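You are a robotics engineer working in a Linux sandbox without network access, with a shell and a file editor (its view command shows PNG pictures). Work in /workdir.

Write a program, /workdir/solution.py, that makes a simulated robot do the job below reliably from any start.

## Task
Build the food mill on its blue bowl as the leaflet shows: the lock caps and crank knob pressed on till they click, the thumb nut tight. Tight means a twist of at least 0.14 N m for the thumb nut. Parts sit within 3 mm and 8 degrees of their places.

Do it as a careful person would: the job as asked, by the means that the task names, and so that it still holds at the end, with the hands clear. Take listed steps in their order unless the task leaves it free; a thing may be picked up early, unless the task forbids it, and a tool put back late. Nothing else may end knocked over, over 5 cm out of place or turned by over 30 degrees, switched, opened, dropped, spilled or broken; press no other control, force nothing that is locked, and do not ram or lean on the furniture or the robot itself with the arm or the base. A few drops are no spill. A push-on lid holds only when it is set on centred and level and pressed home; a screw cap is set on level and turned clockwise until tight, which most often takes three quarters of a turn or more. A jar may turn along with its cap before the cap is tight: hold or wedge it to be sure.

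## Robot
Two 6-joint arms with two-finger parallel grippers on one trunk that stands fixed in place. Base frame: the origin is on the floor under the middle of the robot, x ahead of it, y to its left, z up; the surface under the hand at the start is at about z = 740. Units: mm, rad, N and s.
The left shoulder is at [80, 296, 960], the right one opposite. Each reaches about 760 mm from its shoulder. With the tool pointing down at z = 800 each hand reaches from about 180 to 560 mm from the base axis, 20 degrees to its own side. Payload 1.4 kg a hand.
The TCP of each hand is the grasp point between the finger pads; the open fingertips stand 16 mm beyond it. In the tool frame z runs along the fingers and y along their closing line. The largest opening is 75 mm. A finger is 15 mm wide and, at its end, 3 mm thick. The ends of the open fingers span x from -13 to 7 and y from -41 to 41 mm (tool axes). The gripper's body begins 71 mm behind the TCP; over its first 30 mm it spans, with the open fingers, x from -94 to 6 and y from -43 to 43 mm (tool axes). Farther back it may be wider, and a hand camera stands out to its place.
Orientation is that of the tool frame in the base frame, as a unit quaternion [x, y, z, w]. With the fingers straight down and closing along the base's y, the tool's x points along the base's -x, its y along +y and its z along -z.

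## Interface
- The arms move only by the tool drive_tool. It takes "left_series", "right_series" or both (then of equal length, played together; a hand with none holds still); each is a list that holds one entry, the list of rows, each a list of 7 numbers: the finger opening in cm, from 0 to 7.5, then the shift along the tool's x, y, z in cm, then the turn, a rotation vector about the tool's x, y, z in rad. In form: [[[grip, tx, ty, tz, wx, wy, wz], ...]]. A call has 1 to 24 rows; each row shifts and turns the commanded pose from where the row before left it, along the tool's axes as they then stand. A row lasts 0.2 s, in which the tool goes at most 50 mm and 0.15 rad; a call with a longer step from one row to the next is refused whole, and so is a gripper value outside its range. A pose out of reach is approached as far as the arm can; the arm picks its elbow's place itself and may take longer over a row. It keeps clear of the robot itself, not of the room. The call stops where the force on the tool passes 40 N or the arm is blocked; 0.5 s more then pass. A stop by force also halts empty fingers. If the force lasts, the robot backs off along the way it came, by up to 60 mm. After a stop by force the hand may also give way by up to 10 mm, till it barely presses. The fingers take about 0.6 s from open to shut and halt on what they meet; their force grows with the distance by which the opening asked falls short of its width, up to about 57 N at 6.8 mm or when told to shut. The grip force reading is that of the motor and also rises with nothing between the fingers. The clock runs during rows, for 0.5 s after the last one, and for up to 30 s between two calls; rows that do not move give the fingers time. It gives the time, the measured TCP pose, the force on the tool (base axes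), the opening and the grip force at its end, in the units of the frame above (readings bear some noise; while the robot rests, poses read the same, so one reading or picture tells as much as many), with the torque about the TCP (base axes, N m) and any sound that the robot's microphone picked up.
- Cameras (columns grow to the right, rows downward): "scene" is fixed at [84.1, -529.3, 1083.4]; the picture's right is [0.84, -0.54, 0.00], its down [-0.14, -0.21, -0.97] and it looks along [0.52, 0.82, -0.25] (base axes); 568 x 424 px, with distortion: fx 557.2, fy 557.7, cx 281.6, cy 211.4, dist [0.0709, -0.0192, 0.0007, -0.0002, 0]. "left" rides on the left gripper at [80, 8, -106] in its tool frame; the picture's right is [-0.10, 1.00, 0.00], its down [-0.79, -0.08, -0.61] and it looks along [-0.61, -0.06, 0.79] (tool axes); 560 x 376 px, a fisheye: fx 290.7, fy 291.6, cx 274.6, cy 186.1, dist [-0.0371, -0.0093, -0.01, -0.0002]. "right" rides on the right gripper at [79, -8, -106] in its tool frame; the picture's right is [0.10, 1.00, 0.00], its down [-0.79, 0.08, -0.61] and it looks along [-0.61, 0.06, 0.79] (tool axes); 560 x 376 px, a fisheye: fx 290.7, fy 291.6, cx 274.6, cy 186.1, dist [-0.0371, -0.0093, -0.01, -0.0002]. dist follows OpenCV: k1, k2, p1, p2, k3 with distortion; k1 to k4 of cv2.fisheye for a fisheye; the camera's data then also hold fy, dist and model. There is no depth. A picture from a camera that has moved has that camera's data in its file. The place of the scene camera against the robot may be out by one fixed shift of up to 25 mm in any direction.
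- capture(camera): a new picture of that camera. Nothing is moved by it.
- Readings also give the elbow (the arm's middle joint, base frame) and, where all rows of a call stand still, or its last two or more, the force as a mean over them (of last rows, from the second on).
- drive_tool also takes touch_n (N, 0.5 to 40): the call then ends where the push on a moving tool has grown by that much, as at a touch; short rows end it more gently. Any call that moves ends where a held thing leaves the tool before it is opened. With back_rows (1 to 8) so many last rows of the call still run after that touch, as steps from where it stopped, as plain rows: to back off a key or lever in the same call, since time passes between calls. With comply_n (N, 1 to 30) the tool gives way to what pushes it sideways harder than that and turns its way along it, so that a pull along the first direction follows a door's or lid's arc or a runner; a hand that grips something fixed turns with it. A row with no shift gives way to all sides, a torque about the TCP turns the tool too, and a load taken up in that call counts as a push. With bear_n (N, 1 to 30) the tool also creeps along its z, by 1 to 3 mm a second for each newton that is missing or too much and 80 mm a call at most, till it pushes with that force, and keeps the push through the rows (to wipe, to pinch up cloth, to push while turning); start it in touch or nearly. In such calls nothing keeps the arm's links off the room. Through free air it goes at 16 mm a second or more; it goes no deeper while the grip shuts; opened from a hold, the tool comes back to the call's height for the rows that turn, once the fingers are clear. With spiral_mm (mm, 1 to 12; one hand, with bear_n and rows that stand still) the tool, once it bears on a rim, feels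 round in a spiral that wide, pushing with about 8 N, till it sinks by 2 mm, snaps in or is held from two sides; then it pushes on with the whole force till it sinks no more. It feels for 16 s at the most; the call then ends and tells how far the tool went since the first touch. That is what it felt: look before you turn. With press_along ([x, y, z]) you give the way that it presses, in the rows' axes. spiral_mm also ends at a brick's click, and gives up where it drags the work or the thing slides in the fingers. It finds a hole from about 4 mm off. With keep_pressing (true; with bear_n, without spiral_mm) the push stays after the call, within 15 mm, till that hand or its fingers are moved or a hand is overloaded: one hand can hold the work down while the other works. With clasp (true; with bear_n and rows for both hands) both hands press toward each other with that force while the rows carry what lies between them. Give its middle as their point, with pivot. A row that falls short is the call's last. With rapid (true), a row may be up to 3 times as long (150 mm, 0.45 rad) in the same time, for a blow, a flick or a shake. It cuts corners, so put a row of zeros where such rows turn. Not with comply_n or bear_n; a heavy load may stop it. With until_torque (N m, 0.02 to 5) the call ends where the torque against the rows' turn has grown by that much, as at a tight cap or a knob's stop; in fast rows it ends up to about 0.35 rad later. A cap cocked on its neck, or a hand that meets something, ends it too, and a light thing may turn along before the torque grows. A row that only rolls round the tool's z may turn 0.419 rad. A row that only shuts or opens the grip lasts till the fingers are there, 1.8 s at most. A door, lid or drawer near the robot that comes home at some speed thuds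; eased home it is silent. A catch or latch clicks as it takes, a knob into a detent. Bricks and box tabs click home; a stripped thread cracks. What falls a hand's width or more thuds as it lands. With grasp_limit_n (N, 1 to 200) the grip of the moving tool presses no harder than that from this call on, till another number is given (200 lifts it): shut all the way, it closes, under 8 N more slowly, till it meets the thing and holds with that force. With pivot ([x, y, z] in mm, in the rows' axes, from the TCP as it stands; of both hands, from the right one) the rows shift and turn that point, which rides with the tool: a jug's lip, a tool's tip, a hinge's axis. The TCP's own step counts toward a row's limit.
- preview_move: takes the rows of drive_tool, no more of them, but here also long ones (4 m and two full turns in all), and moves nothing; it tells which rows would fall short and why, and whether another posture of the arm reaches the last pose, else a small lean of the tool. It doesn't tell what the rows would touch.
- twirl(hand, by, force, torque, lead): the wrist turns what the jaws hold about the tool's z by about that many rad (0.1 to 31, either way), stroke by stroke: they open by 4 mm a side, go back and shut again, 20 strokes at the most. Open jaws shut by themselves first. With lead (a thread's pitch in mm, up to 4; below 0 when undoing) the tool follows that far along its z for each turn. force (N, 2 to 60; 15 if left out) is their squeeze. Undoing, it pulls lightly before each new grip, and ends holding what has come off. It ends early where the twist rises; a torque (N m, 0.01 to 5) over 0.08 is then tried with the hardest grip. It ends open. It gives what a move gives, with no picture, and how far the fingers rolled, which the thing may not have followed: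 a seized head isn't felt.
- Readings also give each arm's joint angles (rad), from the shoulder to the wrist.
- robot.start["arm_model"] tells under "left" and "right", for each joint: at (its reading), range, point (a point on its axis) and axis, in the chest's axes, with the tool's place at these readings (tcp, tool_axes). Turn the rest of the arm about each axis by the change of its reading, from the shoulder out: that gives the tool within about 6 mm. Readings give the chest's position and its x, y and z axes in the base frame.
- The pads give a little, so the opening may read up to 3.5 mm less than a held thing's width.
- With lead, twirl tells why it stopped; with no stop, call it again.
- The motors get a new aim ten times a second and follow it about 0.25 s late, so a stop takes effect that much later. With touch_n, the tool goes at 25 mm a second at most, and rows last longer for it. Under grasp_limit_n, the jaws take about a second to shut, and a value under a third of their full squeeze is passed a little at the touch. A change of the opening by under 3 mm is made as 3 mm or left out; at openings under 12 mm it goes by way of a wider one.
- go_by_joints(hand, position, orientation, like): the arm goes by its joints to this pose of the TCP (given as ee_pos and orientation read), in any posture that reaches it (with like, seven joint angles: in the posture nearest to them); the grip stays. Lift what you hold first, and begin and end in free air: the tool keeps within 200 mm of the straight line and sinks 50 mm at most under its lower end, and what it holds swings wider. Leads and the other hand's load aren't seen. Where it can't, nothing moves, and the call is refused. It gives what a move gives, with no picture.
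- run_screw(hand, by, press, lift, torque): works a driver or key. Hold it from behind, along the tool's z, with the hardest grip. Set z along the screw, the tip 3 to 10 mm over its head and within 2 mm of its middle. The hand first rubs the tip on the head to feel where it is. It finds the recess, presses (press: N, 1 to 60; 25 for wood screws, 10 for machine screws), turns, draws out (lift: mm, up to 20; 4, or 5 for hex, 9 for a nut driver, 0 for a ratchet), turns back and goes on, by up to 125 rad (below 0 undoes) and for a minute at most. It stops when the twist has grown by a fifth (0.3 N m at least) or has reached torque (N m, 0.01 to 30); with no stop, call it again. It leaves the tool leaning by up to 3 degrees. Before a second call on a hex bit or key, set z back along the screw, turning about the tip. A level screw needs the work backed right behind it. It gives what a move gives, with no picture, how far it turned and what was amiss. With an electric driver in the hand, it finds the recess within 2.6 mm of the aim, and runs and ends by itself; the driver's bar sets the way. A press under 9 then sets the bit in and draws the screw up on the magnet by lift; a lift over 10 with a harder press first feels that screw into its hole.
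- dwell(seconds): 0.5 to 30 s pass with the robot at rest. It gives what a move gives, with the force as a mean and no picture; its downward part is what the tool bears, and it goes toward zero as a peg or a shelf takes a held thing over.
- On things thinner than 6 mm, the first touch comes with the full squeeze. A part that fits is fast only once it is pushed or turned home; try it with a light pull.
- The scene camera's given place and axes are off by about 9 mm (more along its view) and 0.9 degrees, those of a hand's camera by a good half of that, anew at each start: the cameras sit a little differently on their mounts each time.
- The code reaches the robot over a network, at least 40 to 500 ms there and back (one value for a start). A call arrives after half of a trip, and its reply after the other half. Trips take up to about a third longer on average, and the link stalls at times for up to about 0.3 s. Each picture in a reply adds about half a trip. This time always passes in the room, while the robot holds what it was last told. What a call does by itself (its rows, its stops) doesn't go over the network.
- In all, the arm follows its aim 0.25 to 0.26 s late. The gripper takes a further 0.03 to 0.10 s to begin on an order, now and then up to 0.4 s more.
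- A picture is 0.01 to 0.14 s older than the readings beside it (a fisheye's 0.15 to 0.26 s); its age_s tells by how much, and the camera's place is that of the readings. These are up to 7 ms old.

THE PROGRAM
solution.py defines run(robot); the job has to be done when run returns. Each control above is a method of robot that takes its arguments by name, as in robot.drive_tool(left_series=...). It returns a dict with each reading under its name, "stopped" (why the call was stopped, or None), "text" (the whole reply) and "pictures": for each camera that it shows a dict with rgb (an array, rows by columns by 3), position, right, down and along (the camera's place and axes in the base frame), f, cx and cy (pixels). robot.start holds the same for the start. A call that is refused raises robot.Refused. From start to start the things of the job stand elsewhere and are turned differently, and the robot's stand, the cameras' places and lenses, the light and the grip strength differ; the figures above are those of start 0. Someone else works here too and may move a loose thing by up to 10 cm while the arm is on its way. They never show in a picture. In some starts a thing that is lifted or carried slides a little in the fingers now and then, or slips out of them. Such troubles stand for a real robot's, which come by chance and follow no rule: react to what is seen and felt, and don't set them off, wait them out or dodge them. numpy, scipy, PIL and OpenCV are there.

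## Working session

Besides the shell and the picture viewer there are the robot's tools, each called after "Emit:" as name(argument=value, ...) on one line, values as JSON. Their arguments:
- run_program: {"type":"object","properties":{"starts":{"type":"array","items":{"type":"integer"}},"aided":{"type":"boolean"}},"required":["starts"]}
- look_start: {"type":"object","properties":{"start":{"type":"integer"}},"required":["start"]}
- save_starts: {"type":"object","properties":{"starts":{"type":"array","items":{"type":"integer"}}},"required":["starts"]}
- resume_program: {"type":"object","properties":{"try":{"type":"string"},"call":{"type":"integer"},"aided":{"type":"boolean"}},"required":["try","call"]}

Start 0 reads:
clock: 0.0
left_ee_pos: [313.1, 241.8, 1016.5]
left_orientation: [0.005, 1.0, -0.002, 0.003]
left_wrist_force: [-0.3, -0.3, -0.3]
left_torque: [-0.03, -0.01, 0.03]
left_opening: 75.0
left_grip_force: 0.0
left_joint angles: [0.194, 0.119, 0.0, 1.553, 1.463, 1.567, 0.185]
left_elbow: [110.1, 290.0, 1222.1]
right_ee_pos: [273.5, -8.3, 973.8]
right_orientation: [-0.006, 1.0, 0.002, 0.002]
right_wrist_force: [-0.1, -0.2, -0.1]
right_torque: [0.0, -0.01, -0.01]
right_opening: 75.0
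right_grip_force: 0.1
right_joint angles: [0.848, 0.457, 0.0, 1.286, 1.393, 1.571, 0.836]
right_elbow: [150.1, -198.2, 1197.0]
chest position: [-0.1, 0.0, 960.0]
chest axes: [[1.0, 0.0002, 0.0], [-0.0002, 1.0, 0.0], [0.0, 0.0, 1.0]]
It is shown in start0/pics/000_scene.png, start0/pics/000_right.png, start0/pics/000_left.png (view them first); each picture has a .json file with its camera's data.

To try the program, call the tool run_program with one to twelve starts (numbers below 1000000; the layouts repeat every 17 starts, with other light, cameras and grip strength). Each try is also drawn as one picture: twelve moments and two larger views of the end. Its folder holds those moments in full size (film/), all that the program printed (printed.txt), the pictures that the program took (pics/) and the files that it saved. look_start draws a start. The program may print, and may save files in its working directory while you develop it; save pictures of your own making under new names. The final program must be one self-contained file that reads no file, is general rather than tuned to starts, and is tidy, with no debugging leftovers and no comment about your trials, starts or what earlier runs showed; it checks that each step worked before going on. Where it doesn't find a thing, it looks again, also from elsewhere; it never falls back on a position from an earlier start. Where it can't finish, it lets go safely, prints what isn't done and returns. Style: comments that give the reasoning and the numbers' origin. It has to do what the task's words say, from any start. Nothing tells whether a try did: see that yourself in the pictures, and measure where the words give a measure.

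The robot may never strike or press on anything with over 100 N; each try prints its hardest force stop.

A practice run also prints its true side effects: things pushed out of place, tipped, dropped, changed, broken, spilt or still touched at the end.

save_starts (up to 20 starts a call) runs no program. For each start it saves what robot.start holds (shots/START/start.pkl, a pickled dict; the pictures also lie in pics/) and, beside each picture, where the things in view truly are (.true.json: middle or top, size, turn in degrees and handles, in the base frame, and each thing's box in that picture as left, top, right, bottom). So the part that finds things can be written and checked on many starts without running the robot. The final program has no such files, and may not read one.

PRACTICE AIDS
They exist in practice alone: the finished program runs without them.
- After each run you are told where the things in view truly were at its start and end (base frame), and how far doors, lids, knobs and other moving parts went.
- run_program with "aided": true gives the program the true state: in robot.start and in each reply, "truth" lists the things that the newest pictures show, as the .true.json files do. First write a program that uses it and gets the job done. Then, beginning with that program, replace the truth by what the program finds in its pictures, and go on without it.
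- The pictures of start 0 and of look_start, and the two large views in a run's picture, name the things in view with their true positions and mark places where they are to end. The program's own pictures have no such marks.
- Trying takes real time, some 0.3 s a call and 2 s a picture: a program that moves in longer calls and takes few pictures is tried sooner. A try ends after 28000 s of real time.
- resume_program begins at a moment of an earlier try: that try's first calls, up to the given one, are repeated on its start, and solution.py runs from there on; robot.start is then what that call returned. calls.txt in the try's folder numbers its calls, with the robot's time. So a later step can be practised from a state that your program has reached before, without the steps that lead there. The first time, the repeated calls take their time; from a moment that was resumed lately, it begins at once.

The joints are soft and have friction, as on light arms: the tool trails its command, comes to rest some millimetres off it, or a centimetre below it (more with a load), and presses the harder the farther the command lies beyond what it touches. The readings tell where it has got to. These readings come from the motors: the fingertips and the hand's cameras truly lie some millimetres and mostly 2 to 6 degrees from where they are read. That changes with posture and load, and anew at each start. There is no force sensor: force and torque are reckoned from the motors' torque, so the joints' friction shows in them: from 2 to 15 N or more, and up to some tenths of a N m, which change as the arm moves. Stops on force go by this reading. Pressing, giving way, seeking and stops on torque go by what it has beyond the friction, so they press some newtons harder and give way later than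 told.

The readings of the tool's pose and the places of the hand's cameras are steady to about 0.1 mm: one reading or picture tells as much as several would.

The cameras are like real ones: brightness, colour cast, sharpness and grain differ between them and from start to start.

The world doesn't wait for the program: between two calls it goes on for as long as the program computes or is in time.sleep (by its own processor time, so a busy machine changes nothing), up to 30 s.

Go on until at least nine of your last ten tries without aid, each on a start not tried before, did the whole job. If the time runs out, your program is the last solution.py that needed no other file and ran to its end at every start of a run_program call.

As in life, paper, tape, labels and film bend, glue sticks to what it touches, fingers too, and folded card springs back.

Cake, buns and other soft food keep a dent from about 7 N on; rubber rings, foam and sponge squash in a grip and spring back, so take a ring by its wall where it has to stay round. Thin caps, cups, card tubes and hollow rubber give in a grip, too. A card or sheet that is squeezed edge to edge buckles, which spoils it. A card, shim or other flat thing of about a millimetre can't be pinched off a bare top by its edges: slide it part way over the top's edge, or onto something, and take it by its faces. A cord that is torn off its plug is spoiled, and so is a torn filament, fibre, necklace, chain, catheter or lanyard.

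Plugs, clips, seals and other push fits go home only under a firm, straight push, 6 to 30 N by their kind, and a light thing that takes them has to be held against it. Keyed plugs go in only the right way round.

```bash
cd /workdir; ls -laR . | head -50; for f in start0/pics/*.json; do echo $f; cat $f; echo; done; nproc; free -g; python3 -c "import cv2, scipy, numpy; print(cv2.__version__, scipy.__version__, numpy.__version__)"
```

```text
.:
total 16
drwxr-xr-x  4 agent agent 4096 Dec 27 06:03 .
drwxr-xr-x 22 root  root  4096 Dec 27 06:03 ..
drwxr-xr-x  2 agent agent 4096 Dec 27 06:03 pics
drwxr-xr-x  3 agent agent 4096 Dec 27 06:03 start0

./pics:
total 8
drwxr-xr-x 2 agent agent 4096 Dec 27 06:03 .
drwxr-xr-x 4 agent agent 4096 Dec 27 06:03 ..

./start0:
total 12
drwxr-xr-x 3 agent agent 4096 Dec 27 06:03 .
drwxr-xr-x 4 agent agent 4096 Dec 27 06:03 ..
drwxr-xr-x 2 agent agent 4096 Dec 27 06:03 pics

./start0/pics:
total 876
drwxr-xr-x 2 agent agent   4096 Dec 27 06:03 .
drwxr-xr-x 3 agent agent   4096 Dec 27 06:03 ..
-rw-r--r-- 1 agent agent    273 Jan  1  1970 000_left.json
-rw-r--r-- 1 agent agent 270931 Jan  1  1970 000_left.png
-rw-r--r-- 1 agent agent    272 Jan  1  1970 000_right.json
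-rw-r--r-- 1 agent agent 293984 Jan  1  1970 000_right.png
-rw-r--r-- 1 agent agent    273 Jan  1  1970 000_scene.json
-rw-r--r-- 1 agent agent 305235 Jan  1  1970 000_scene.png
start0/pics/000_left.json
{"position": [233.0, 250.7, 1122.3], "right": [0.106, 0.9944, -0.0035], "down": [0.7818, -0.0811, 0.6183], "along": [0.6144, -0.0682, -0.786], "f": 290.7, "cx": 274.6, "cy": 186.1, "fy": 291.6, "dist": [-0.0371, -0.0093, -0.01, -0.0002], "model": "fisheye", "age_s": 0.212}
start0/pics/000_right.json
{"position": [193.3, -17.7, 1079.9], "right": [-0.1088, 0.994, 0.0039], "down": [0.7831, 0.0832, 0.6162], "along": [0.6122, 0.0702, -0.7876], "f": 290.7, "cx": 274.6, "cy": 186.1, "fy": 291.6, "dist": [-0.0371, -0.0093, -0.01, -0.0002], "model": "fisheye", "age_s": 0.228}
start0/pics/000_scene.json
{"position": [84.1, -529.3, 1083.4], "right": [0.843, -0.538, 0.0], "down": [-0.1363, -0.2136, -0.9674], "along": [0.5204, 0.8155, -0.2533], "f": 557.2, "cx": 281.6, "cy": 211.4, "fy": 557.7, "dist": [0.0709, -0.0192, 0.0007, -0.0002, 0], "model": "radial", "age_s": 0.028}
2
               total        used        free      shared  buff/cache   available
Mem:               3           0           3           0           0           3
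Swap:              0           0           0
4.12.0 1.16.1 2.3.5
```

View /workdir/start0/pics/000_scene.png

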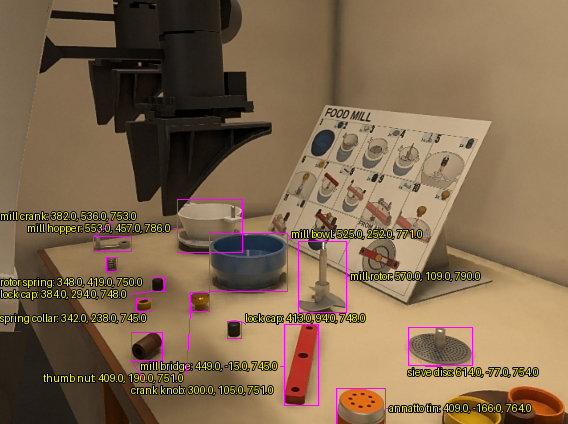

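View /workdir/start0/pics/000_right.png

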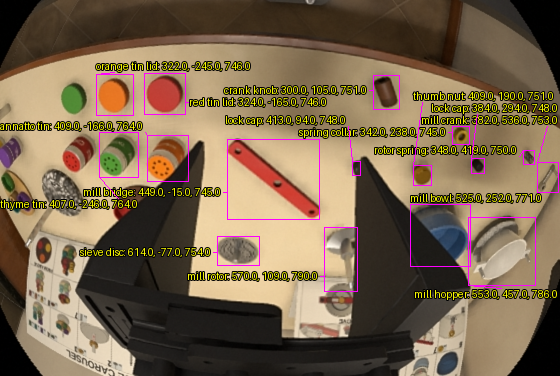

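View /workdir/start0/pics/000_left.png

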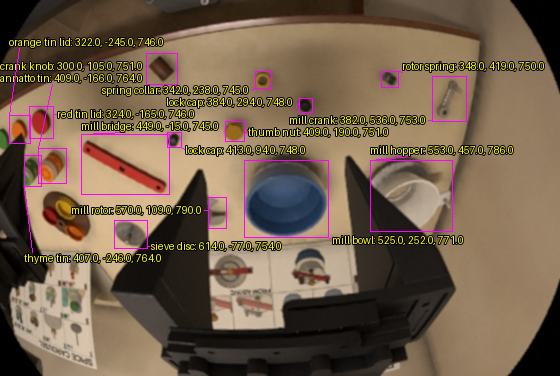

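Emit:
save_starts(starts=[0,1,2,3,4,5,6,7,8,9,10,11,12,13,14,15,16])

```text
shots/0: start.pkl, pics/000_scene.true.json, pics/000_right.true.json, pics/000_left.true.json
shots/1: start.pkl, pics/000_scene.true.json, pics/000_right.true.json, pics/000_left.true.json
shots/2: start.pkl, pics/000_scene.true.json, pics/000_right.true.json, pics/000_left.true.json
shots/3: start.pkl, pics/000_scene.true.json, pics/000_right.true.json, pics/000_left.true.json
shots/4: start.pkl, pics/000_scene.true.json, pics/000_right.true.json, pics/000_left.true.json
shots/5: start.pkl, pics/000_scene.true.json, pics/000_right.true.json, pics/000_left.true.json
shots/6: start.pkl, pics/000_scene.true.json, pics/000_right.true.json, pics/000_left.true.json
shots/7: start.pkl, pics/000_scene.true.json, pics/000_right.true.json, pics/000_left.true.json
shots/8: start.pkl, pics/000_scene.true.json, pics/000_right.true.json, pics/000_left.true.json
shots/9: start.pkl, pics/000_scene.true.json, pics/000_right.true.json, pics/000_left.true.json
shots/10: start.pkl, pics/000_scene.true.json, pics/000_right.true.json, pics/000_left.true.json
shots/11: start.pkl, pics/000_scene.true.json, pics/000_right.true.json, pics/000_left.true.json
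shots/12: start.pkl, pics/000_scene.true.json, pics/000_right.true.json, pics/000_left.true.json
shots/13: start.pkl, pics/000_scene.true.json, pics/000_right.true.json, pics/000_left.true.json
shots/14: start.pkl, pics/000_scene.true.json, pics/000_right.true.json, pics/000_left.true.json
shots/15: start.pkl, pics/000_scene.true.json, pics/000_right.true.json, pics/000_left.true.json
shots/16: start.pkl, pics/000_scene.true.json, pics/000_right.true.json, pics/000_left.true.json
```

Emit:
look_start(start=1)

```text
clock: 0.0
left_ee_pos: [296.4, 154.0, 973.7]
left_orientation: [0.004, 1.0, -0.004, 0.001]
left_wrist_force: [-0.4, 0.0, 0.9]
left_torque: [-0.06, -0.01, -0.02]
left_opening: 75.0
left_grip_force: 0.0
left_joint angles: [0.478, 0.162, 0.0, 1.676, 1.299, 1.564, 0.471]
left_elbow: [116.1, 271.1, 1221.0]
right_ee_pos: [281.1, -425.1, 971.5]
right_orientation: [0.004, 1.0, -0.002, -0.005]
right_wrist_force: [0.9, 0.1, -0.5]
right_torque: [0.05, 0.0, 0.0]
right_opening: 75.0
right_grip_force: 0.0
right_joint angles: [-0.438, 0.089, 0.0, 1.768, 1.293, 1.578, -0.429]
right_elbow: [98.9, -318.0, 1223.0]
chest position: [-0.1, -0.1, 959.9]
chest axes: [[1.0, 0.0002, 0.0], [-0.0002, 1.0, 0.0], [0.0, 0.0, 1.0]]
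pictures: runs/002_start1/pics/000_scene.png, runs/002_start1/pics/000_right.png, runs/002_start1/pics/000_left.png
```

```bash
cd /workdir; ls -R shots/0; python3 -c "
import json
for c in ['scene','right','left']:
    d=json.load(open(f'shots/0/pics/000_{c}.true.json'))
    print(c, type(d))
    for t in (d if isinstance(d,list) else d.items()): print('  ',t)
"
python3 -c "
import pickle
d=pickle.load(open('shots/0/start.pkl','rb'))
for k,v in d.items():
    if k=='pictures':
        for c,p in v.items(): print(c,{a:(b if a!='rgb' else b.shape) for a,b in p.items()})
    else: print(k,':',v)
"
```

```text
shots/0:
pics
start.pkl

shots/0/pics:
000_left.json
000_left.png
000_left.true.json
000_right.json
000_right.png
000_right.true.json
000_scene.json
000_scene.png
000_scene.true.json
scene <class 'dict'>
   ('time_s', 0.0)
   ('things', [{'name': 'mill bowl', 'centre': [525.0, 252.0, 771.0], 'size': [126.0, 126.0, 62.0], 'yaw': -91.0, 'tilt': 0, 'foot_top_z': [740.0, 802.0], 'box': [209, 233, 287, 291]}, {'name': 'mill hopper', 'centre': [553.0, 457.0, 786.0], 'size': [170.0, 128.0, 93.0], 'yaw': -79.0, 'tilt': 0, 'foot_top_z': [740.0, 833.0], 'box': [177, 199, 242, 252]}, {'name': 'sieve disc', 'centre': [614.0, -77.0, 754.0], 'size': [76.0, 76.0, 29.0], 'yaw': -123.0, 'tilt': 0, 'foot_top_z': [740.0, 769.0], 'box': [408, 327, 472, 365]}, {'name': 'mill rotor', 'centre': [570.0, 109.0, 790.0], 'size': [71.0, 70.0, 99.0], 'yaw': -51.0, 'tilt': 0, 'foot_top_z': [740.0, 839.0], 'box': [298, 241, 346, 312]}, {'name': 'rotor spring', 'centre': [348.0, 419.0, 750.0], 'size': [16.0, 15.0, 20.0], 'yaw': 7.0, 'tilt': 0, 'foot_top_z': [740.0, 760.0], 'box': [106, 257, 117, 271]}, {'name': 'spring collar', 'centre': [342.0, 238.0, 745.0], 'size': [22.0, 22.0, 10.0], 'yaw': -31.0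, 'tilt': 0, 'foot_top_z': [740.0, 750.0], 'box': [136, 298, 151, 311]}, {'name': 'mill bridge', 'centre': [449.0, -15.0, 745.0], 'size': [168.0, 22.0, 10.0], 'yaw': 49.0, 'tilt': 0, 'foot_top_z': [740.0, 750.0], 'box': [284, 324, 318, 405]}, {'name': 'mill crank', 'centre': [382.0, 536.0, 753.0], 'size': [67.0, 23.0, 26.0], 'yaw': 162.0, 'tilt': 0, 'foot_top_z': [740.0, 766.0], 'box': [93, 236, 131, 251]}, {'name': 'lock cap', 'centre': [413.0, 94.0, 748.0], 'size': [17.0, 17.0, 17.0], 'yaw': 126.0, 'tilt': 0, 'foot_top_z': [740.0, 757.0], 'box': [227, 321, 241, 338]}, {'name': 'lock cap', 'centre': [384.0, 294.0, 748.0], 'size': [17.0, 17.0, 17.0], 'yaw': 119.0, 'tilt': 0, 'foot_top_z': [740.0, 757.0], 'box': [151, 277, 164, 291]}, {'name': 'thumb nut', 'centre': [409.0, 190.0, 751.0], 'size': [27.0, 27.0, 22.0], 'yaw': 179.0, 'tilt': 0, 'foot_top_z': [740.0, 762.0], 'box': [190, 292, 209, 311]}, {'name': 'crank knob', 'centre': [300.0, 105.0, 751.0], 'size': [22.0, 22.0, 32.0], 'yaw': -149.0, 'tilt': 88, 'foot_top_z': [739.0, 762.0], 'box': [131, 332, 162, 360]}, {'name': 'red tin lid', 'centre': [324.0, -165.0, 746.0], 'size': [47.0, 47.0, 13.0], 'yaw': -91.0, 'tilt': 0, 'foot_top_z': [740.0, 753.0]}, {'name': 'annatto tin', 'centre': [409.0, -166.0, 764.0], 'size': [43.0, 43.0, 48.0], 'yaw': -91.0, 'tilt': 0, 'foot_top_z': [740.0, 788.0], 'box': [336, 388, 385, 425]}, {'name': 'orange tin lid', 'centre': [322.0, -245.0, 746.0], 'size': [47.0, 47.0, 13.0], 'yaw': -91.0, 'tilt': 0, 'foot_top_z': [740.0, 753.0]}, {'name': 'thyme tin', 'centre': [407.0, -246.0, 764.0], 'size': [43.0, 43.0, 48.0], 'yaw': -91.0, 'tilt': 0, 'foot_top_z': [740.0, 788.0]}])
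right <class 'dict'>
   ('time_s', 0.0)
   ('things', [{'name': 'mill bowl', 'centre': [525.0, 252.0, 771.0], 'size': [126.0, 126.0, 62.0], 'yaw': -91.0, 'tilt': 0, 'foot_top_z': [740.0, 802.0], 'box': [410, 204, 470, 266]}, {'name': 'mill hopper', 'centre': [553.0, 457.0, 786.0], 'size': [170.0, 128.0, 93.0], 'yaw': -79.0, 'tilt': 0, 'foot_top_z': [740.0, 833.0], 'box': [468, 217, 535, 285]}, {'name': 'sieve disc', 'centre': [614.0, -77.0, 754.0], 'size': [76.0, 76.0, 29.0], 'yaw': -123.0, 'tilt': 0, 'foot_top_z': [740.0, 769.0], 'box': [217, 236, 259, 265]}, {'name': 'mill rotor', 'centre': [570.0, 109.0, 790.0], 'size': [71.0, 70.0, 99.0], 'yaw': -51.0, 'tilt': 0, 'foot_top_z': [740.0, 839.0], 'box': [324, 227, 357, 291]}, {'name': 'rotor spring', 'centre': [348.0, 419.0, 750.0], 'size': [16.0, 15.0, 20.0], 'yaw': 7.0, 'tilt': 0, 'foot_top_z': [740.0, 760.0], 'box': [523, 150, 534, 164]}, {'name': 'spring collar', 'centre': [342.0, 238.0, 745.0], 'size': [22.0, 22.0, 10.0], 'yaw': -31.0, 'tilt': 0, 'foot_top_z': [740.0, 750.0], 'box': [452, 126, 469, 144]}, {'name': 'mill bridge', 'centre': [449.0, -15.0, 745.0], 'size': [168.0, 22.0, 10.0], 'yaw': 49.0, 'tilt': 0, 'foot_top_z': [740.0, 750.0], 'box': [227, 139, 319, 219]}, {'name': 'mill crank', 'centre': [382.0, 536.0, 753.0], 'size': [67.0, 23.0, 26.0], 'yaw': 162.0, 'tilt': 0, 'foot_top_z': [740.0, 766.0], 'box': [537, 162, 558, 192]}, {'name': 'lock cap', 'centre': [413.0, 94.0, 748.0], 'size': [17.0, 17.0, 17.0], 'yaw': 126.0, 'tilt': 0, 'foot_top_z': [740.0, 757.0], 'box': [352, 161, 360, 175]}, {'name': 'lock cap', 'centre': [384.0, 294.0, 748.0], 'size': [17.0, 17.0, 17.0], 'yaw': 119.0, 'tilt': 0, 'foot_top_z': [740.0, 757.0], 'box': [471, 158, 484, 173]}, {'name': 'thumb nut', 'centre': [409.0, 190.0, 751.0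], 'size': [27.0, 27.0, 22.0], 'yaw': 179.0, 'tilt': 0, 'foot_top_z': [740.0, 762.0], 'box': [413, 165, 431, 185]}, {'name': 'crank knob', 'centre': [300.0, 105.0, 751.0], 'size': [22.0, 22.0, 32.0], 'yaw': -149.0, 'tilt': 88, 'foot_top_z': [739.0, 762.0], 'box': [373, 75, 399, 109]}, {'name': 'red tin lid', 'centre': [324.0, -165.0, 746.0], 'size': [47.0, 47.0, 13.0], 'yaw': -91.0, 'tilt': 0, 'foot_top_z': [740.0, 753.0], 'box': [144, 73, 185, 114]}, {'name': 'annatto tin', 'centre': [409.0, -166.0, 764.0], 'size': [43.0, 43.0, 48.0], 'yaw': -91.0, 'tilt': 0, 'foot_top_z': [740.0, 788.0], 'box': [147, 135, 188, 181]}, {'name': 'orange tin lid', 'centre': [322.0, -245.0, 746.0], 'size': [47.0, 47.0, 13.0], 'yaw': -91.0, 'tilt': 0, 'foot_top_z': [740.0, 753.0], 'box': [96, 74, 133, 115]}, {'name': 'thyme tin', 'centre': [407.0, -246.0, 764.0], 'size': [43.0, 43.0, 48.0], 'yaw': -91.0, 'tilt': 0, 'foot_top_z': [740.0, 788.0], 'box': [99, 132, 138, 177]}])
left <class 'dict'>
   ('time_s', 0.0)
   ('things', [{'name': 'mill bowl', 'centre': [525.0, 252.0, 771.0], 'size': [126.0, 126.0, 62.0], 'yaw': -91.0, 'tilt': 0, 'foot_top_z': [740.0, 802.0], 'box': [244, 160, 328, 237]}, {'name': 'mill hopper', 'centre': [553.0, 457.0, 786.0], 'size': [170.0, 128.0, 93.0], 'yaw': -79.0, 'tilt': 0, 'foot_top_z': [740.0, 833.0], 'box': [370, 160, 452, 231]}, {'name': 'sieve disc', 'centre': [614.0, -77.0, 754.0], 'size': [76.0, 76.0, 29.0], 'yaw': -123.0, 'tilt': 0, 'foot_top_z': [740.0, 769.0], 'box': [114, 220, 147, 248]}, {'name': 'mill rotor', 'centre': [570.0, 109.0, 790.0], 'size': [71.0, 70.0, 99.0], 'yaw': -51.0, 'tilt': 0, 'foot_top_z': [740.0, 839.0], 'box': [208, 197, 226, 228]}, {'name': 'rotor spring', 'centre': [348.0, 419.0, 750.0], 'size': [16.0, 15.0, 20.0], 'yaw': 7.0,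 'tilt': 0, 'foot_top_z': [740.0, 760.0], 'box': [381, 71, 398, 87]}, {'name': 'spring collar', 'centre': [342.0, 238.0, 745.0], 'size': [22.0, 22.0, 10.0], 'yaw': -31.0, 'tilt': 0, 'foot_top_z': [740.0, 750.0], 'box': [255, 71, 271, 88]}, {'name': 'mill bridge', 'centre': [449.0, -15.0, 745.0], 'size': [168.0, 22.0, 10.0], 'yaw': 49.0, 'tilt': 0, 'foot_top_z': [740.0, 750.0], 'box': [81, 134, 169, 194]}, {'name': 'mill crank', 'centre': [382.0, 536.0, 753.0], 'size': [67.0, 23.0, 26.0], 'yaw': 162.0, 'tilt': 0, 'foot_top_z': [740.0, 766.0], 'box': [432, 76, 466, 121]}, {'name': 'lock cap', 'centre': [413.0, 94.0, 748.0], 'size': [17.0, 17.0, 17.0], 'yaw': 126.0, 'tilt': 0, 'foot_top_z': [740.0, 757.0], 'box': [167, 132, 181, 147]}, {'name': 'lock cap', 'centre': [384.0, 294.0, 748.0], 'size': [17.0, 17.0, 17.0], 'yaw': 119.0, 'tilt': 0, 'foot_top_z': [740.0, 757.0], 'box': [299, 98, 312, 112]}, {'name': 'thumb nut', 'centre': [409.0, 190.0, 751.0], 'size': [27.0, 27.0, 22.0], 'yaw': 179.0, 'tilt': 0, 'foot_top_z': [740.0, 762.0], 'box': [225, 121, 244, 141]}, {'name': 'crank knob', 'centre': [300.0, 105.0, 751.0], 'size': [22.0, 22.0, 32.0], 'yaw': -149.0, 'tilt': 88, 'foot_top_z': [739.0, 762.0], 'box': [146, 53, 177, 84]}, {'name': 'red tin lid', 'centre': [324.0, -165.0, 746.0], 'size': [47.0, 47.0, 13.0], 'yaw': -91.0, 'tilt': 0, 'foot_top_z': [740.0, 753.0], 'box': [29, 106, 53, 138]}, {'name': 'annatto tin', 'centre': [409.0, -166.0, 764.0], 'size': [43.0, 43.0, 48.0], 'yaw': -91.0, 'tilt': 0, 'foot_top_z': [740.0, 788.0], 'box': [38, 148, 66, 183]}, {'name': 'orange tin lid', 'centre': [322.0, -245.0, 746.0], 'size': [47.0, 47.0, 13.0], 'yaw': -91.0, 'tilt': 0, 'foot_top_z': [740.0, 753.0], 'box': [9, 115, 30, 143]}, {'name': 'thyme tin', 'centre': [407.0, -246.0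, 764.0], 'size': [43.0, 43.0, 48.0], 'yaw': -91.0, 'tilt': 0, 'foot_top_z': [740.0, 788.0], 'box': [24, 155, 41, 186]}])
stopped : None
text : clock: 0.0
left_ee_pos: [313.1, 241.8, 1016.5]
left_orientation: [0.005, 1.0, -0.002, 0.003]
left_wrist_force: [-0.3, -0.3, -0.3]
left_torque: [-0.03, -0.01, 0.03]
left_opening: 75.0
left_grip_force: 0.0
left_joint angles: [0.194, 0.119, 0.0, 1.553, 1.463, 1.567, 0.185]
left_elbow: [110.1, 290.0, 1222.1]
right_ee_pos: [273.5, -8.3, 973.8]
right_orientation: [-0.006, 1.0, 0.002, 0.002]
right_wrist_force: [-0.1, -0.2, -0.1]
right_torque: [0.0, -0.01, -0.01]
right_opening: 75.0
right_grip_force: 0.1
right_joint angles: [0.848, 0.457, 0.0, 1.286, 1.393, 1.571, 0.836]
right_elbow: [150.1, -198.2, 1197.0]
chest position: [-0.1, 0.0, 960.0]
chest axes: [[1.0, 0.0002, 0.0], [-0.0002, 1.0, 0.0], [0.0, 0.0, 1.0]]
clock : 0.0
left_ee_pos : [313.1, 241.8, 1016.5]
left_orientation : [0.005, 1.0, -0.002, 0.003]
left_wrist_force : [-0.3, -0.3, -0.3]
left_torque : [-0.03, -0.01, 0.03]
left_opening : 75.0
left_grip_force : 0.0
left_joint angles : [0.194, 0.119, 0.0, 1.553, 1.463, 1.567, 0.185]
left_elbow : [110.1, 290.0, 1222.1]
right_ee_pos : [273.5, -8.3, 973.8]
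right_orientation : [-0.006, 1.0, 0.002, 0.002]
right_wrist_force : [-0.1, -0.2, -0.1]
right_torque : [0.0, -0.01, -0.01]
right_opening : 75.0
right_grip_force : 0.1
right_joint angles : [0.848, 0.457, 0.0, 1.286, 1.393, 1.571, 0.836]
right_elbow : [150.1, -198.2, 1197.0]
chest position : [-0.1, 0.0, 960.0]
chest axes : [[1.0, 0.0002, 0.0], [-0.0002, 1.0, 0.0], [0.0, 0.0, 1.0]]
scene {'position': array([  84.1, -529.3, 1083.4]), 'right': array([ 0.843, -0.538,  0.   ]), 'down': array([-0.1363, -0.2136, -0.9674]), 'along': array([ 0.5204,  0.8155, -0.2533]), 'f': 557.2, 'cx': 281.6, 'cy': 211.4, 'fy': 557.7, 'dist': array([ 0.0709, -0.0192,  0.0007, -0.0002,  0.    ]), 'model': 'radial', 'age_s': 0.028, 'rgb': (424, 568, 3)}
right {'position': array([ 193.3,  -17.7, 1079.9]), 'right': array([-0.1088,  0.994 ,  0.0039]), 'down': array([0.7831, 0.0832, 0.6162]), 'along': array([ 0.6122,  0.0702, -0.7876]), 'f': 290.7, 'cx': 274.6, 'cy': 186.1, 'fy': 291.6, 'dist': array([-0.0371, -0.0093, -0.01  , -0.0002]), 'model': 'fisheye', 'age_s': 0.228, 'rgb': (376, 560, 3)}
left {'position': array([ 233. ,  250.7, 1122.3]), 'right': array([ 0.106 ,  0.9944, -0.0035]), 'down': array([ 0.7818, -0.0811,  0.6183]), 'along': array([ 0.6144, -0.0682, -0.786 ]), 'f': 290.7, 'cx': 274.6, 'cy': 186.1, 'fy': 291.6, 'dist': array([-0.0371, -0.0093, -0.01  , -0.0002]), 'model': 'fisheye', 'age_s': 0.212, 'rgb': (376, 560, 3)}
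arm_model : {'left': {'at': [0.19303, 0.11938, 0.0, 1.55282, 1.46276, 1.56765, 0.18466], 'range': [[-2.58309, 3.01942], [-1.53589, 2.05949], [0.0, 0.0], [0.03491, 3.05433], [-1.53589, 1.53589], [0.03491, 3.10669], [-2.05949, 2.05949]], 'point': [[60.0, 300.0, -40.9], [79.6, 296.1, 0.0], [79.6, 296.1, 0.0], [110.5, 290.1, 262.1], [355.7, 242.2, 297.0], [394.9, 234.5, 223.2], [356.4, 241.9, 187.7]], 'axis': [[0.0, 0.0, -1.0], [0.1919, 0.9814, 0.0], [0.0, 0.0, 0.0], [0.1919, 0.9814, 0.0], [0.1919, 0.9814, 0.0], [0.9814, -0.1919, 0.0065], [-0.0058, 0.0043, 1.0]], 'slides': [False, False, False, False, False, False, False], 'tcp': [313.1, 241.8, 56.4], 'tool_axes': [[-1.0, 0.0084, -0.0058], [0.0084, 1.0, -0.0042], [0.0058, -0.0043, -1.0]]}, 'right': {'at': [0.84806, 0.45675, 0.0, 1.28613, 1.3933, 1.57062, 0.83671], 'range': [[-2.58309, 3.01942], [-1.53589, 2.05949], [0.0, 0.0], [0.03491, 3.05433], [-1.53589, 1.53589], [0.03491, 3.10669], [-2.05949, 2.05949]], 'point': [[60.0, -300.0, -40.9], [73.2, -285.0, 0.0], [73.2, -285.0, 0.0], [150.2, -197.7, 236.9], [316.7, -8.9, 254.1], [343.1, 21.0, 180.3], [317.1, -8.5, 144.8]], 'axis': [[0.0, 0.0, 1.0], [-0.75, 0.6615, 0.0], [0.0, 0.0, 0.0], [-0.75, 0.6615, 0.0], [-0.75, 0.6615, 0.0], [-0.6614, -0.75, -0.0055], [0.0035, 0.0042, -1.0]], 'slides': [False, False, False, False, False, False, False], 'tcp': [273.5, -8.4, 13.7], 'tool_axes': [[-0.9999, -0.0114, -0.0035], [-0.0114, 0.9999, 0.0042], [0.0035, 0.0042, -1.0]]}}
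```

View /workdir/runs/002_start1/pics/000_scene.png

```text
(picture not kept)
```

```bash
cd /workdir; cat > tab.py <<'E'
import json,pickle,sys,numpy as np
for s in map(int,sys.argv[1:]):
    d=pickle.load(open(f'shots/{s}/start.pkl','rb'))
    T={}
    for c in ['scene','right','left']:
        for t in json.load(open(f'shots/{s}/pics/000_{c}.true.json'))['things']:
            T[(t['name'],tuple(t['centre']))]=t
    sc=d['pictures']['scene']
    print('== start',s,'L',d['left_ee_pos'],'R',d['right_ee_pos'],'scene',sc['position'],sc['along'],sc['rgb'].shape,sc['f'], 'chest',d['chest position'])
    for k,t in sorted(T.items()):
        if any(w in t['name'] for w in ['mill','sieve','rotor','spring','lock','thumb','crank']):
            print('   %-14s'%t['name'],t['centre'],t['size'],'yaw',t['yaw'],'tilt',t['tilt'],t['foot_top_z'])
    print('   others:',[(t['name'],t['centre'][:2]) for k,t in sorted(T.items()) if not any(w in t['name'] for w in ['mill','sieve','rotor','spring','lock','thumb','crank'])])
E
python3 tab.py 0 1 2 3 4 5 6 7 8 | cut -c1-400
```

```text
== start 0 L [313.1, 241.8, 1016.5] R [273.5, -8.3, 973.8] scene [  84.1 -529.3 1083.4] [ 0.5204  0.8155 -0.2533] (424, 568, 3) 557.2 chest [-0.1, 0.0, 960.0]
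   crank knob     [300.0, 105.0, 751.0] [22.0, 22.0, 32.0] yaw -149.0 tilt 88 [739.0, 762.0]
   lock cap       [384.0, 294.0, 748.0] [17.0, 17.0, 17.0] yaw 119.0 tilt 0 [740.0, 757.0]
   lock cap       [413.0, 94.0, 748.0] [17.0, 17.0, 17.0] yaw 126.0 tilt 0 [740.0, 757.0]
   mill bowl      [525.0, 252.0, 771.0] [126.0, 126.0, 62.0] yaw -91.0 tilt 0 [740.0, 802.0]
   mill bridge    [449.0, -15.0, 745.0] [168.0, 22.0, 10.0] yaw 49.0 tilt 0 [740.0, 750.0]
   mill crank     [382.0, 536.0, 753.0] [67.0, 23.0, 26.0] yaw 162.0 tilt 0 [740.0, 766.0]
   mill hopper    [553.0, 457.0, 786.0] [170.0, 128.0, 93.0] yaw -79.0 tilt 0 [740.0, 833.0]
   mill rotor     [570.0, 109.0, 790.0] [71.0, 70.0, 99.0] yaw -51.0 tilt 0 [740.0, 839.0]
   rotor spring   [348.0, 419.0, 750.0] [16.0, 15.0, 20.0] yaw 7.0 tilt 0 [740.0, 760.0]
   sieve disc     [614.0, -77.0, 754.0] [76.0, 76.0, 29.0] yaw -123.0 tilt 0 [740.0, 769.0]
   spring collar  [342.0, 238.0, 745.0] [22.0, 22.0, 10.0] yaw -31.0 tilt 0 [740.0, 750.0]
   thumb nut      [409.0, 190.0, 751.0] [27.0, 27.0, 22.0] yaw 179.0 tilt 0 [740.0, 762.0]
   others: [('annatto tin', [409.0, -166.0]), ('orange tin lid', [322.0, -245.0]), ('red tin lid', [324.0, -165.0]), ('thyme tin', [407.0, -246.0])]
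== start 1 L [296.4, 154.0, 973.7] R [281.1, -425.1, 971.5] scene [ 171.5 -515.5 1600.9] [ 0.1839  0.5297 -0.828 ] (424, 568, 3) 407.9 chest [-0.1, -0.1, 959.9]
   crank knob     [358.0, 53.0, 751.0] [22.0, 22.0, 32.0] yaw 75.0 tilt 88 [739.0, 762.0]
   lock cap       [336.0, 255.0, 748.0] [17.0, 17.0, 17.0] yaw 20.0 tilt 0 [740.0, 757.0]
   lock cap       [476.0, 21.0, 748.0] [17.0, 17.0, 17.0] yaw 60.0 tilt 0 [740.0, 757.0]
   mill bowl      [517.0, 151.0, 771.0] [126.0, 126.0, 62.0] yaw -95.0 tilt 0 [740.0, 802.0]
   mill bridge    [427.0, -141.0, 745.0] [168.0, 22.0, 10.0] yaw 49.0 tilt 0 [740.0, 750.0]
   mill crank     [360.0, 448.0, 753.0] [67.0, 23.0, 26.0] yaw -118.0 tilt 0 [740.0, 766.0]
   mill hopper    [565.0, 402.0, 786.0] [170.0, 128.0, 93.0] yaw 151.0 tilt 0 [740.0, 833.0]
   mill rotor     [565.0, -28.0, 790.0] [71.0, 70.0, 99.0] yaw -34.0 tilt 0 [740.0, 839.0]
   rotor spring   [371.0, 309.0, 750.0] [16.0, 15.0, 20.0] yaw 60.0 tilt 0 [740.0, 760.0]
   sieve disc     [661.0, -114.0, 754.0] [76.0, 76.0, 29.0] yaw 120.0 tilt 0 [740.0, 769.0]
   spring collar  [420.0, 287.0, 745.0] [22.0, 22.0, 10.0] yaw -24.0 tilt 0 [740.0, 750.0]
   thumb nut      [386.0, -106.0, 751.0] [27.0, 27.0, 22.0] yaw -135.0 tilt 0 [740.0, 762.0]
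   others: [('chili tin', [441.0, -432.0]), ('green tin lid', [356.0, -431.0]), ('orange tin lid', [358.0, -351.0]), ('thyme tin', [443.0, -352.0])]
== start 2 L [286.9, 171.9, 1027.1] R [322.0, -94.6, 973.5] scene [ 135.2  354.7 2005.2] [ 0.299  -0.1793 -0.9373] (424, 568, 3) 557.2 chest [-0.1, -0.2, 960.0]
   crank knob     [404.0, 297.0, 751.0] [22.0, 22.0, 32.0] yaw 10.0 tilt 88 [739.0, 762.0]
   lock cap       [326.0, -90.0, 748.0] [17.0, 17.0, 17.0] yaw -162.0 tilt 0 [740.0, 757.0]
   lock cap       [584.0, -70.0, 748.0] [17.0, 17.0, 17.0] yaw -166.0 tilt 0 [740.0, 757.0]
   mill bowl      [560.0, 146.0, 771.0] [126.0, 126.0, 62.0] yaw -91.0 tilt 0 [740.0, 802.0]
   mill bridge    [492.0, -75.0, 745.0] [168.0, 22.0, 10.0] yaw -120.0 tilt 0 [740.0, 750.0]
   mill crank     [473.0, 244.0, 753.0] [67.0, 23.0, 26.0] yaw 38.0 tilt 0 [740.0, 766.0]
   mill hopper    [589.0, 351.0, 786.0] [170.0, 128.0, 93.0] yaw -79.0 tilt 0 [740.0, 833.0]
   mill rotor     [598.0, 11.0, 790.0] [71.0, 70.0, 99.0] yaw -51.0 tilt 0 [740.0, 839.0]
   rotor spring   [368.0, 372.0, 750.0] [16.0, 15.0, 20.0] yaw -2.0 tilt 0 [740.0, 760.0]
   sieve disc     [653.0, -117.0, 754.0] [76.0, 76.0, 29.0] yaw -83.0 tilt 0 [740.0, 769.0]
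   spring collar  [459.0, 418.0, 745.0] [22.0, 22.0, 10.0] yaw -98.0 tilt 0 [740.0, 750.0]
   thumb nut      [526.0, -172.0, 751.0] [27.0, 27.0, 22.0] yaw -27.0 tilt 0 [740.0, 762.0]
   others: [('annatto tin', [444.0, -272.0]), ('orange tin lid', [358.0, -351.0]), ('red tin lid', [359.0, -271.0]), ('thyme tin', [443.0, -352.0])]
== start 3 L [317.1, 235.7, 1012.6] R [287.0, -418.0, 971.0] scene [ 186.7 -508.4 1644.9] [ 0.2386  0.5026 -0.831 ] (424, 568, 3) 394.6 chest [-0.0, 0.1, 959.9]
   crank knob     [536.0, -6.0, 751.0] [22.0, 22.0, 32.0] yaw -46.0 tilt 88 [739.0, 762.0]
   lock cap       [425.0, 200.0, 748.0] [17.0, 17.0, 17.0] yaw -131.0 tilt 0 [740.0, 757.0]
   lock cap       [442.0, -175.0, 748.0] [17.0, 17.0, 17.0] yaw -172.0 tilt 0 [740.0, 757.0]
   mill bowl      [527.0, 228.0, 771.0] [126.0, 126.0, 62.0] yaw 48.0 tilt 0 [740.0, 802.0]
   mill bridge    [444.0, -101.0, 745.0] [168.0, 22.0, 10.0] yaw 52.0 tilt 0 [740.0, 750.0]
   mill crank     [435.0, 378.0, 753.0] [67.0, 23.0, 26.0] yaw 120.0 tilt 0 [740.0, 766.0]
   mill hopper    [628.0, 386.0, 786.0] [170.0, 128.0, 93.0] yaw -13.0 tilt 0 [740.0, 833.0]
   mill rotor     [639.0, -33.0, 790.0] [71.0, 70.0, 99.0] yaw -86.0 tilt 0 [740.0, 839.0]
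   rotor spring   [440.0, 148.0, 750.0] [16.0, 15.0, 20.0] yaw 22.0 tilt 0 [740.0, 760.0]
   sieve disc     [715.0, -166.0, 754.0] [76.0, 76.0, 29.0] yaw -44.0 tilt 0 [740.0, 769.0]
   spring collar  [395.0, 298.0, 745.0] [22.0, 22.0, 10.0] yaw -112.0 tilt 0 [740.0, 750.0]
   thumb nut      [456.0, 59.0, 751.0] [27.0, 27.0, 22.0] yaw -114.0 tilt 0 [740.0, 762.0]
   others: [('chili tin', [512.0, -432.0]), ('green tin lid', [427.0, -431.0]), ('orange tin lid', [428.0, -351.0]), ('red tin lid', [430.0, -271.0])]
== start 4 L [274.9, 190.1, 1022.4] R [268.0, -60.8, 973.5] scene [ 267.1 -453.7 1558.4] [ 0.2597  0.5939 -0.7615] (424, 568, 3) 522.1 chest [-0.1, -0.2, 960.0]
   crank knob     [512.0, 28.0, 751.0] [22.0, 22.0, 32.0] yaw 144.0 tilt 88 [739.0, 762.0]
   lock cap       [415.0, 51.0, 748.0] [17.0, 17.0, 17.0] yaw -160.0 tilt 0 [740.0, 757.0]
   lock cap       [558.0, -2.0, 748.0] [17.0, 17.0, 17.0] yaw -54.0 tilt 0 [740.0, 757.0]
   mill bowl      [561.0, 208.0, 771.0] [126.0, 126.0, 62.0] yaw -68.0 tilt 0 [740.0, 802.0]
   mill bridge    [404.0, -101.0, 745.0] [168.0, 22.0, 10.0] yaw 137.0 tilt 0 [740.0, 750.0]
   mill crank     [410.0, 323.0, 753.0] [67.0, 23.0, 26.0] yaw -44.0 tilt 0 [740.0, 766.0]
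   mill hopper    [624.0, 386.0, 786.0] [170.0, 128.0, 93.0] yaw -79.0 tilt 0 [740.0, 833.0]
   mill rotor     [495.0, -54.0, 790.0] [71.0, 70.0, 99.0] yaw -135.0 tilt 0 [740.0, 839.0]
   rotor spring   [502.0, 317.0, 750.0] [16.0, 15.0, 20.0] yaw 2.0 tilt 0 [740.0, 760.0]
   sieve disc     [636.0, -104.0, 754.0] [76.0, 76.0, 29.0] yaw 42.0 tilt 0 [740.0, 769.0]
   spring collar  [494.0, 79.0, 745.0] [22.0, 22.0, 10.0] yaw -9.0 tilt 0 [740.0, 750.0]
   thumb nut      [465.0, 137.0, 751.0] [27.0, 27.0, 22.0] yaw -6.0 tilt 0 [740.0, 762.0]
   others: [('annatto tin', [479.0, -237.0]), ('orange tin lid', [393.0, -315.0]), ('red tin lid', [394.0, -235.0]), ('thyme tin', [478.0, -317.0])]
== start 5 L [305.1, 136.3, 973.6] R [312.9, -116.3, 973.7] scene [  46.2 -689.7 1068.1] [ 0.5191  0.8227 -0.2317] (424, 568, 3) 557.2 chest [0.0, -0.0, 960.1]
   crank knob     [334.0, 78.0, 751.0] [22.0, 22.0, 32.0] yaw 105.0 tilt 88 [739.0, 762.0]
   lock cap       [348.0, -31.0, 748.0] [17.0, 17.0, 17.0] yaw -107.0 tilt 0 [740.0, 757.0]
   lock cap       [365.0, 111.0, 748.0] [17.0, 17.0, 17.0] yaw -169.0 tilt 0 [740.0, 757.0]
   mill bowl      [539.0, 165.0, 771.0] [126.0, 126.0, 62.0] yaw -91.0 tilt 0 [740.0, 802.0]
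   mill bridge    [451.0, -49.0, 745.0] [168.0, 22.0, 10.0] yaw -106.0 tilt 0 [740.0, 750.0]
   mill crank     [350.0, 283.0, 753.0] [67.0, 23.0, 26.0] yaw 42.0 tilt 0 [740.0, 766.0]
   mill hopper    [480.0, 399.0, 786.0] [170.0, 128.0, 93.0] yaw -154.0 tilt 0 [740.0, 833.0]
   mill rotor     [609.0, 1.0, 790.0] [71.0, 70.0, 99.0] yaw -47.0 tilt 0 [740.0, 839.0]
   rotor spring   [398.0, 203.0, 750.0] [16.0, 15.0, 20.0] yaw 82.0 tilt 0 [740.0, 760.0]
   sieve disc     [656.0, -142.0, 754.0] [76.0, 76.0, 29.0] yaw 159.0 tilt 0 [740.0, 769.0]
   spring collar  [324.0, 353.0, 745.0] [22.0, 22.0, 10.0] yaw 41.0 tilt 0 [740.0, 750.0]
   thumb nut      [357.0, -118.0, 751.0] [27.0, 27.0, 22.0] yaw -101.0 tilt 0 [740.0, 762.0]
   others: [('annatto tin', [444.0, -272.0]), ('orange tin lid', [358.0, -351.0]), ('red tin lid', [359.0, -271.0]), ('thyme tin', [443.0, -352.0])]
== start 6 L [313.7, 119.5, 973.1] R [300.1, -146.7, 973.4] scene [ 108.6 -853.2 1572.5] [ 0.3006  0.7567 -0.5806] (424, 568, 3) 557.2 chest [0.0, -0.2, 960.0]
   crank knob     [372.0, 38.0, 751.0] [22.0, 22.0, 32.0] yaw -60.0 tilt 88 [739.0, 762.0]
   lock cap       [486.0, -138.0, 748.0] [17.0, 17.0, 17.0] yaw 135.0 tilt 0 [740.0, 757.0]
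   lock cap       [516.0, -162.0, 748.0] [17.0, 17.0, 17.0] yaw -57.0 tilt 0 [740.0, 757.0]
   mill bowl      [533.0, 149.0, 771.0] [126.0, 126.0, 62.0] yaw -98.0 tilt 0 [740.0, 802.0]
   mill bridge    [461.0, -33.0, 745.0] [168.0, 22.0, 10.0] yaw -93.0 tilt 0 [740.0, 750.0]
   mill crank     [381.0, 242.0, 753.0] [67.0, 23.0, 26.0] yaw 179.0 tilt 0 [740.0, 766.0]
   mill hopper    [609.0, 393.0, 786.0] [170.0, 128.0, 93.0] yaw 26.0 tilt 0 [740.0, 833.0]
   mill rotor     [632.0, -22.0, 790.0] [71.0, 70.0, 99.0] yaw -49.0 tilt 0 [740.0, 839.0]
   rotor spring   [451.0, 306.0, 750.0] [16.0, 15.0, 20.0] yaw 145.0 tilt 0 [740.0, 760.0]
   sieve disc     [615.0, -153.0, 754.0] [76.0, 76.0, 29.0] yaw 49.0 tilt 0 [740.0, 769.0]
   spring collar  [372.0, 106.0, 745.0] [22.0, 22.0, 10.0] yaw -70.0 tilt 0 [740.0, 750.0]
   thumb nut      [490.0, -200.0, 751.0] [27.0, 27.0, 22.0] yaw -153.0 tilt 0 [740.0, 762.0]
   others: [('annatto tin', [444.0, -272.0]), ('orange tin lid', [358.0, -351.0]), ('red tin lid', [359.0, -271.0]), ('thyme tin', [443.0, -352.0])]
== start 7 L [342.2, 306.6, 973.4] R [270.1, -53.7, 973.2] scene [ -541.5 -1326.6  2061.7] [ 0.474   0.6847 -0.5537] (424, 568, 3) 557.2 chest [0.1, -0.1, 960.0]
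   crank knob     [390.0, 483.0, 751.0] [22.0, 22.0, 32.0] yaw -162.0 tilt 88 [739.0, 762.0]
   lock cap       [262.0, 109.0, 748.0] [17.0, 17.0, 17.0] yaw 75.0 tilt 0 [740.0, 757.0]
   lock cap       [477.0, -100.0, 748.0] [17.0, 17.0, 17.0] yaw 41.0 tilt 0 [740.0, 757.0]
   mill bowl      [488.0, 225.0, 771.0] [126.0, 126.0, 62.0] yaw -104.0 tilt 0 [740.0, 802.0]
   mill bridge    [410.0, 3.0, 745.0] [168.0, 22.0, 10.0] yaw -101.0 tilt 0 [740.0, 750.0]
   mill crank     [420.0, 349.0, 753.0] [67.0, 23.0, 26.0] yaw 55.0 tilt 0 [740.0, 766.0]
   mill hopper    [546.0, 453.0, 786.0] [170.0, 128.0, 93.0] yaw 45.0 tilt 0 [740.0, 833.0]
   mill rotor     [528.0, 81.0, 790.0] [71.0, 70.0, 99.0] yaw -51.0 tilt 0 [740.0, 839.0]
   rotor spring   [313.0, 345.0, 750.0] [16.0, 15.0, 20.0] yaw -172.0 tilt 0 [740.0, 760.0]
   sieve disc     [574.0, -86.0, 754.0] [76.0, 76.0, 29.0] yaw 67.0 tilt 0 [740.0, 769.0]
   spring collar  [399.0, 399.0, 745.0] [22.0, 22.0, 10.0] yaw -108.0 tilt 0 [740.0, 750.0]
   thumb nut      [345.0, 111.0, 751.0] [27.0, 27.0, 22.0] yaw 18.0 tilt 0 [740.0, 762.0]
   others: [('annatto tin', [373.0, -201.0]), ('orange tin lid', [287.0, -280.0]), ('red tin lid', [288.0, -200.0]), ('thyme tin', [372.0, -281.0])]
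== start 8 L [290.5, 168.1, 997.8] R [321.6, -89.2, 973.9] scene [ 160.5 -650.9 1082.2] [ 0.335   0.8976 -0.2864] (424, 568, 3) 500.6 chest [-0.1, -0.0, 959.9]
   crank knob     [387.0, 216.0, 751.0] [22.0, 22.0, 32.0] yaw -70.0 tilt 88 [739.0, 762.0]
   lock cap       [305.0, 142.0, 748.0] [17.0, 17.0, 17.0] yaw -88.0 tilt 0 [740.0, 757.0]
   lock cap       [474.0, 242.0, 748.0] [17.0, 17.0, 17.0] yaw -11.0 tilt 0 [740.0, 757.0]
   mill bowl      [514.0, 116.0, 771.0] [126.0, 126.0, 62.0] yaw -92.0 tilt 0 [740.0, 802.0]
   mill bridge    [399.0, -77.0, 745.0] [168.0, 22.0, 10.0] yaw 37.0 tilt 0 [740.0, 750.0]
   mill crank     [345.0, 335.0, 753.0] [67.0, 23.0, 26.0] yaw -126.0 tilt 0 [740.0, 766.0]
   mill hopper    [561.0, 349.0, 786.0] [170.0, 128.0, 93.0] yaw -138.0 tilt 0 [740.0, 833.0]
   mill rotor     [564.0, -33.0, 790.0] [71.0, 70.0, 99.0] yaw -40.0 tilt 0 [740.0, 839.0]
   rotor spring   [423.0, -223.0, 750.0] [16.0, 15.0, 20.0] yaw 115.0 tilt 0 [740.0, 760.0]
   sieve disc     [570.0, -169.0, 754.0] [76.0, 76.0, 29.0] yaw 142.0 tilt 0 [740.0, 769.0]
   spring collar  [301.0, -192.0, 745.0] [22.0, 22.0, 10.0] yaw 59.0 tilt 0 [740.0, 750.0]
   thumb nut      [343.0, 16.0, 751.0] [27.0, 27.0, 22.0] yaw 59.0 tilt 0 [740.0, 762.0]
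   others: [('annatto tin', [409.0, -307.0]), ('orange tin lid', [322.0, -386.0]), ('red tin lid', [324.0, -306.0]), ('thyme tin', [407.0, -387.0])]
```

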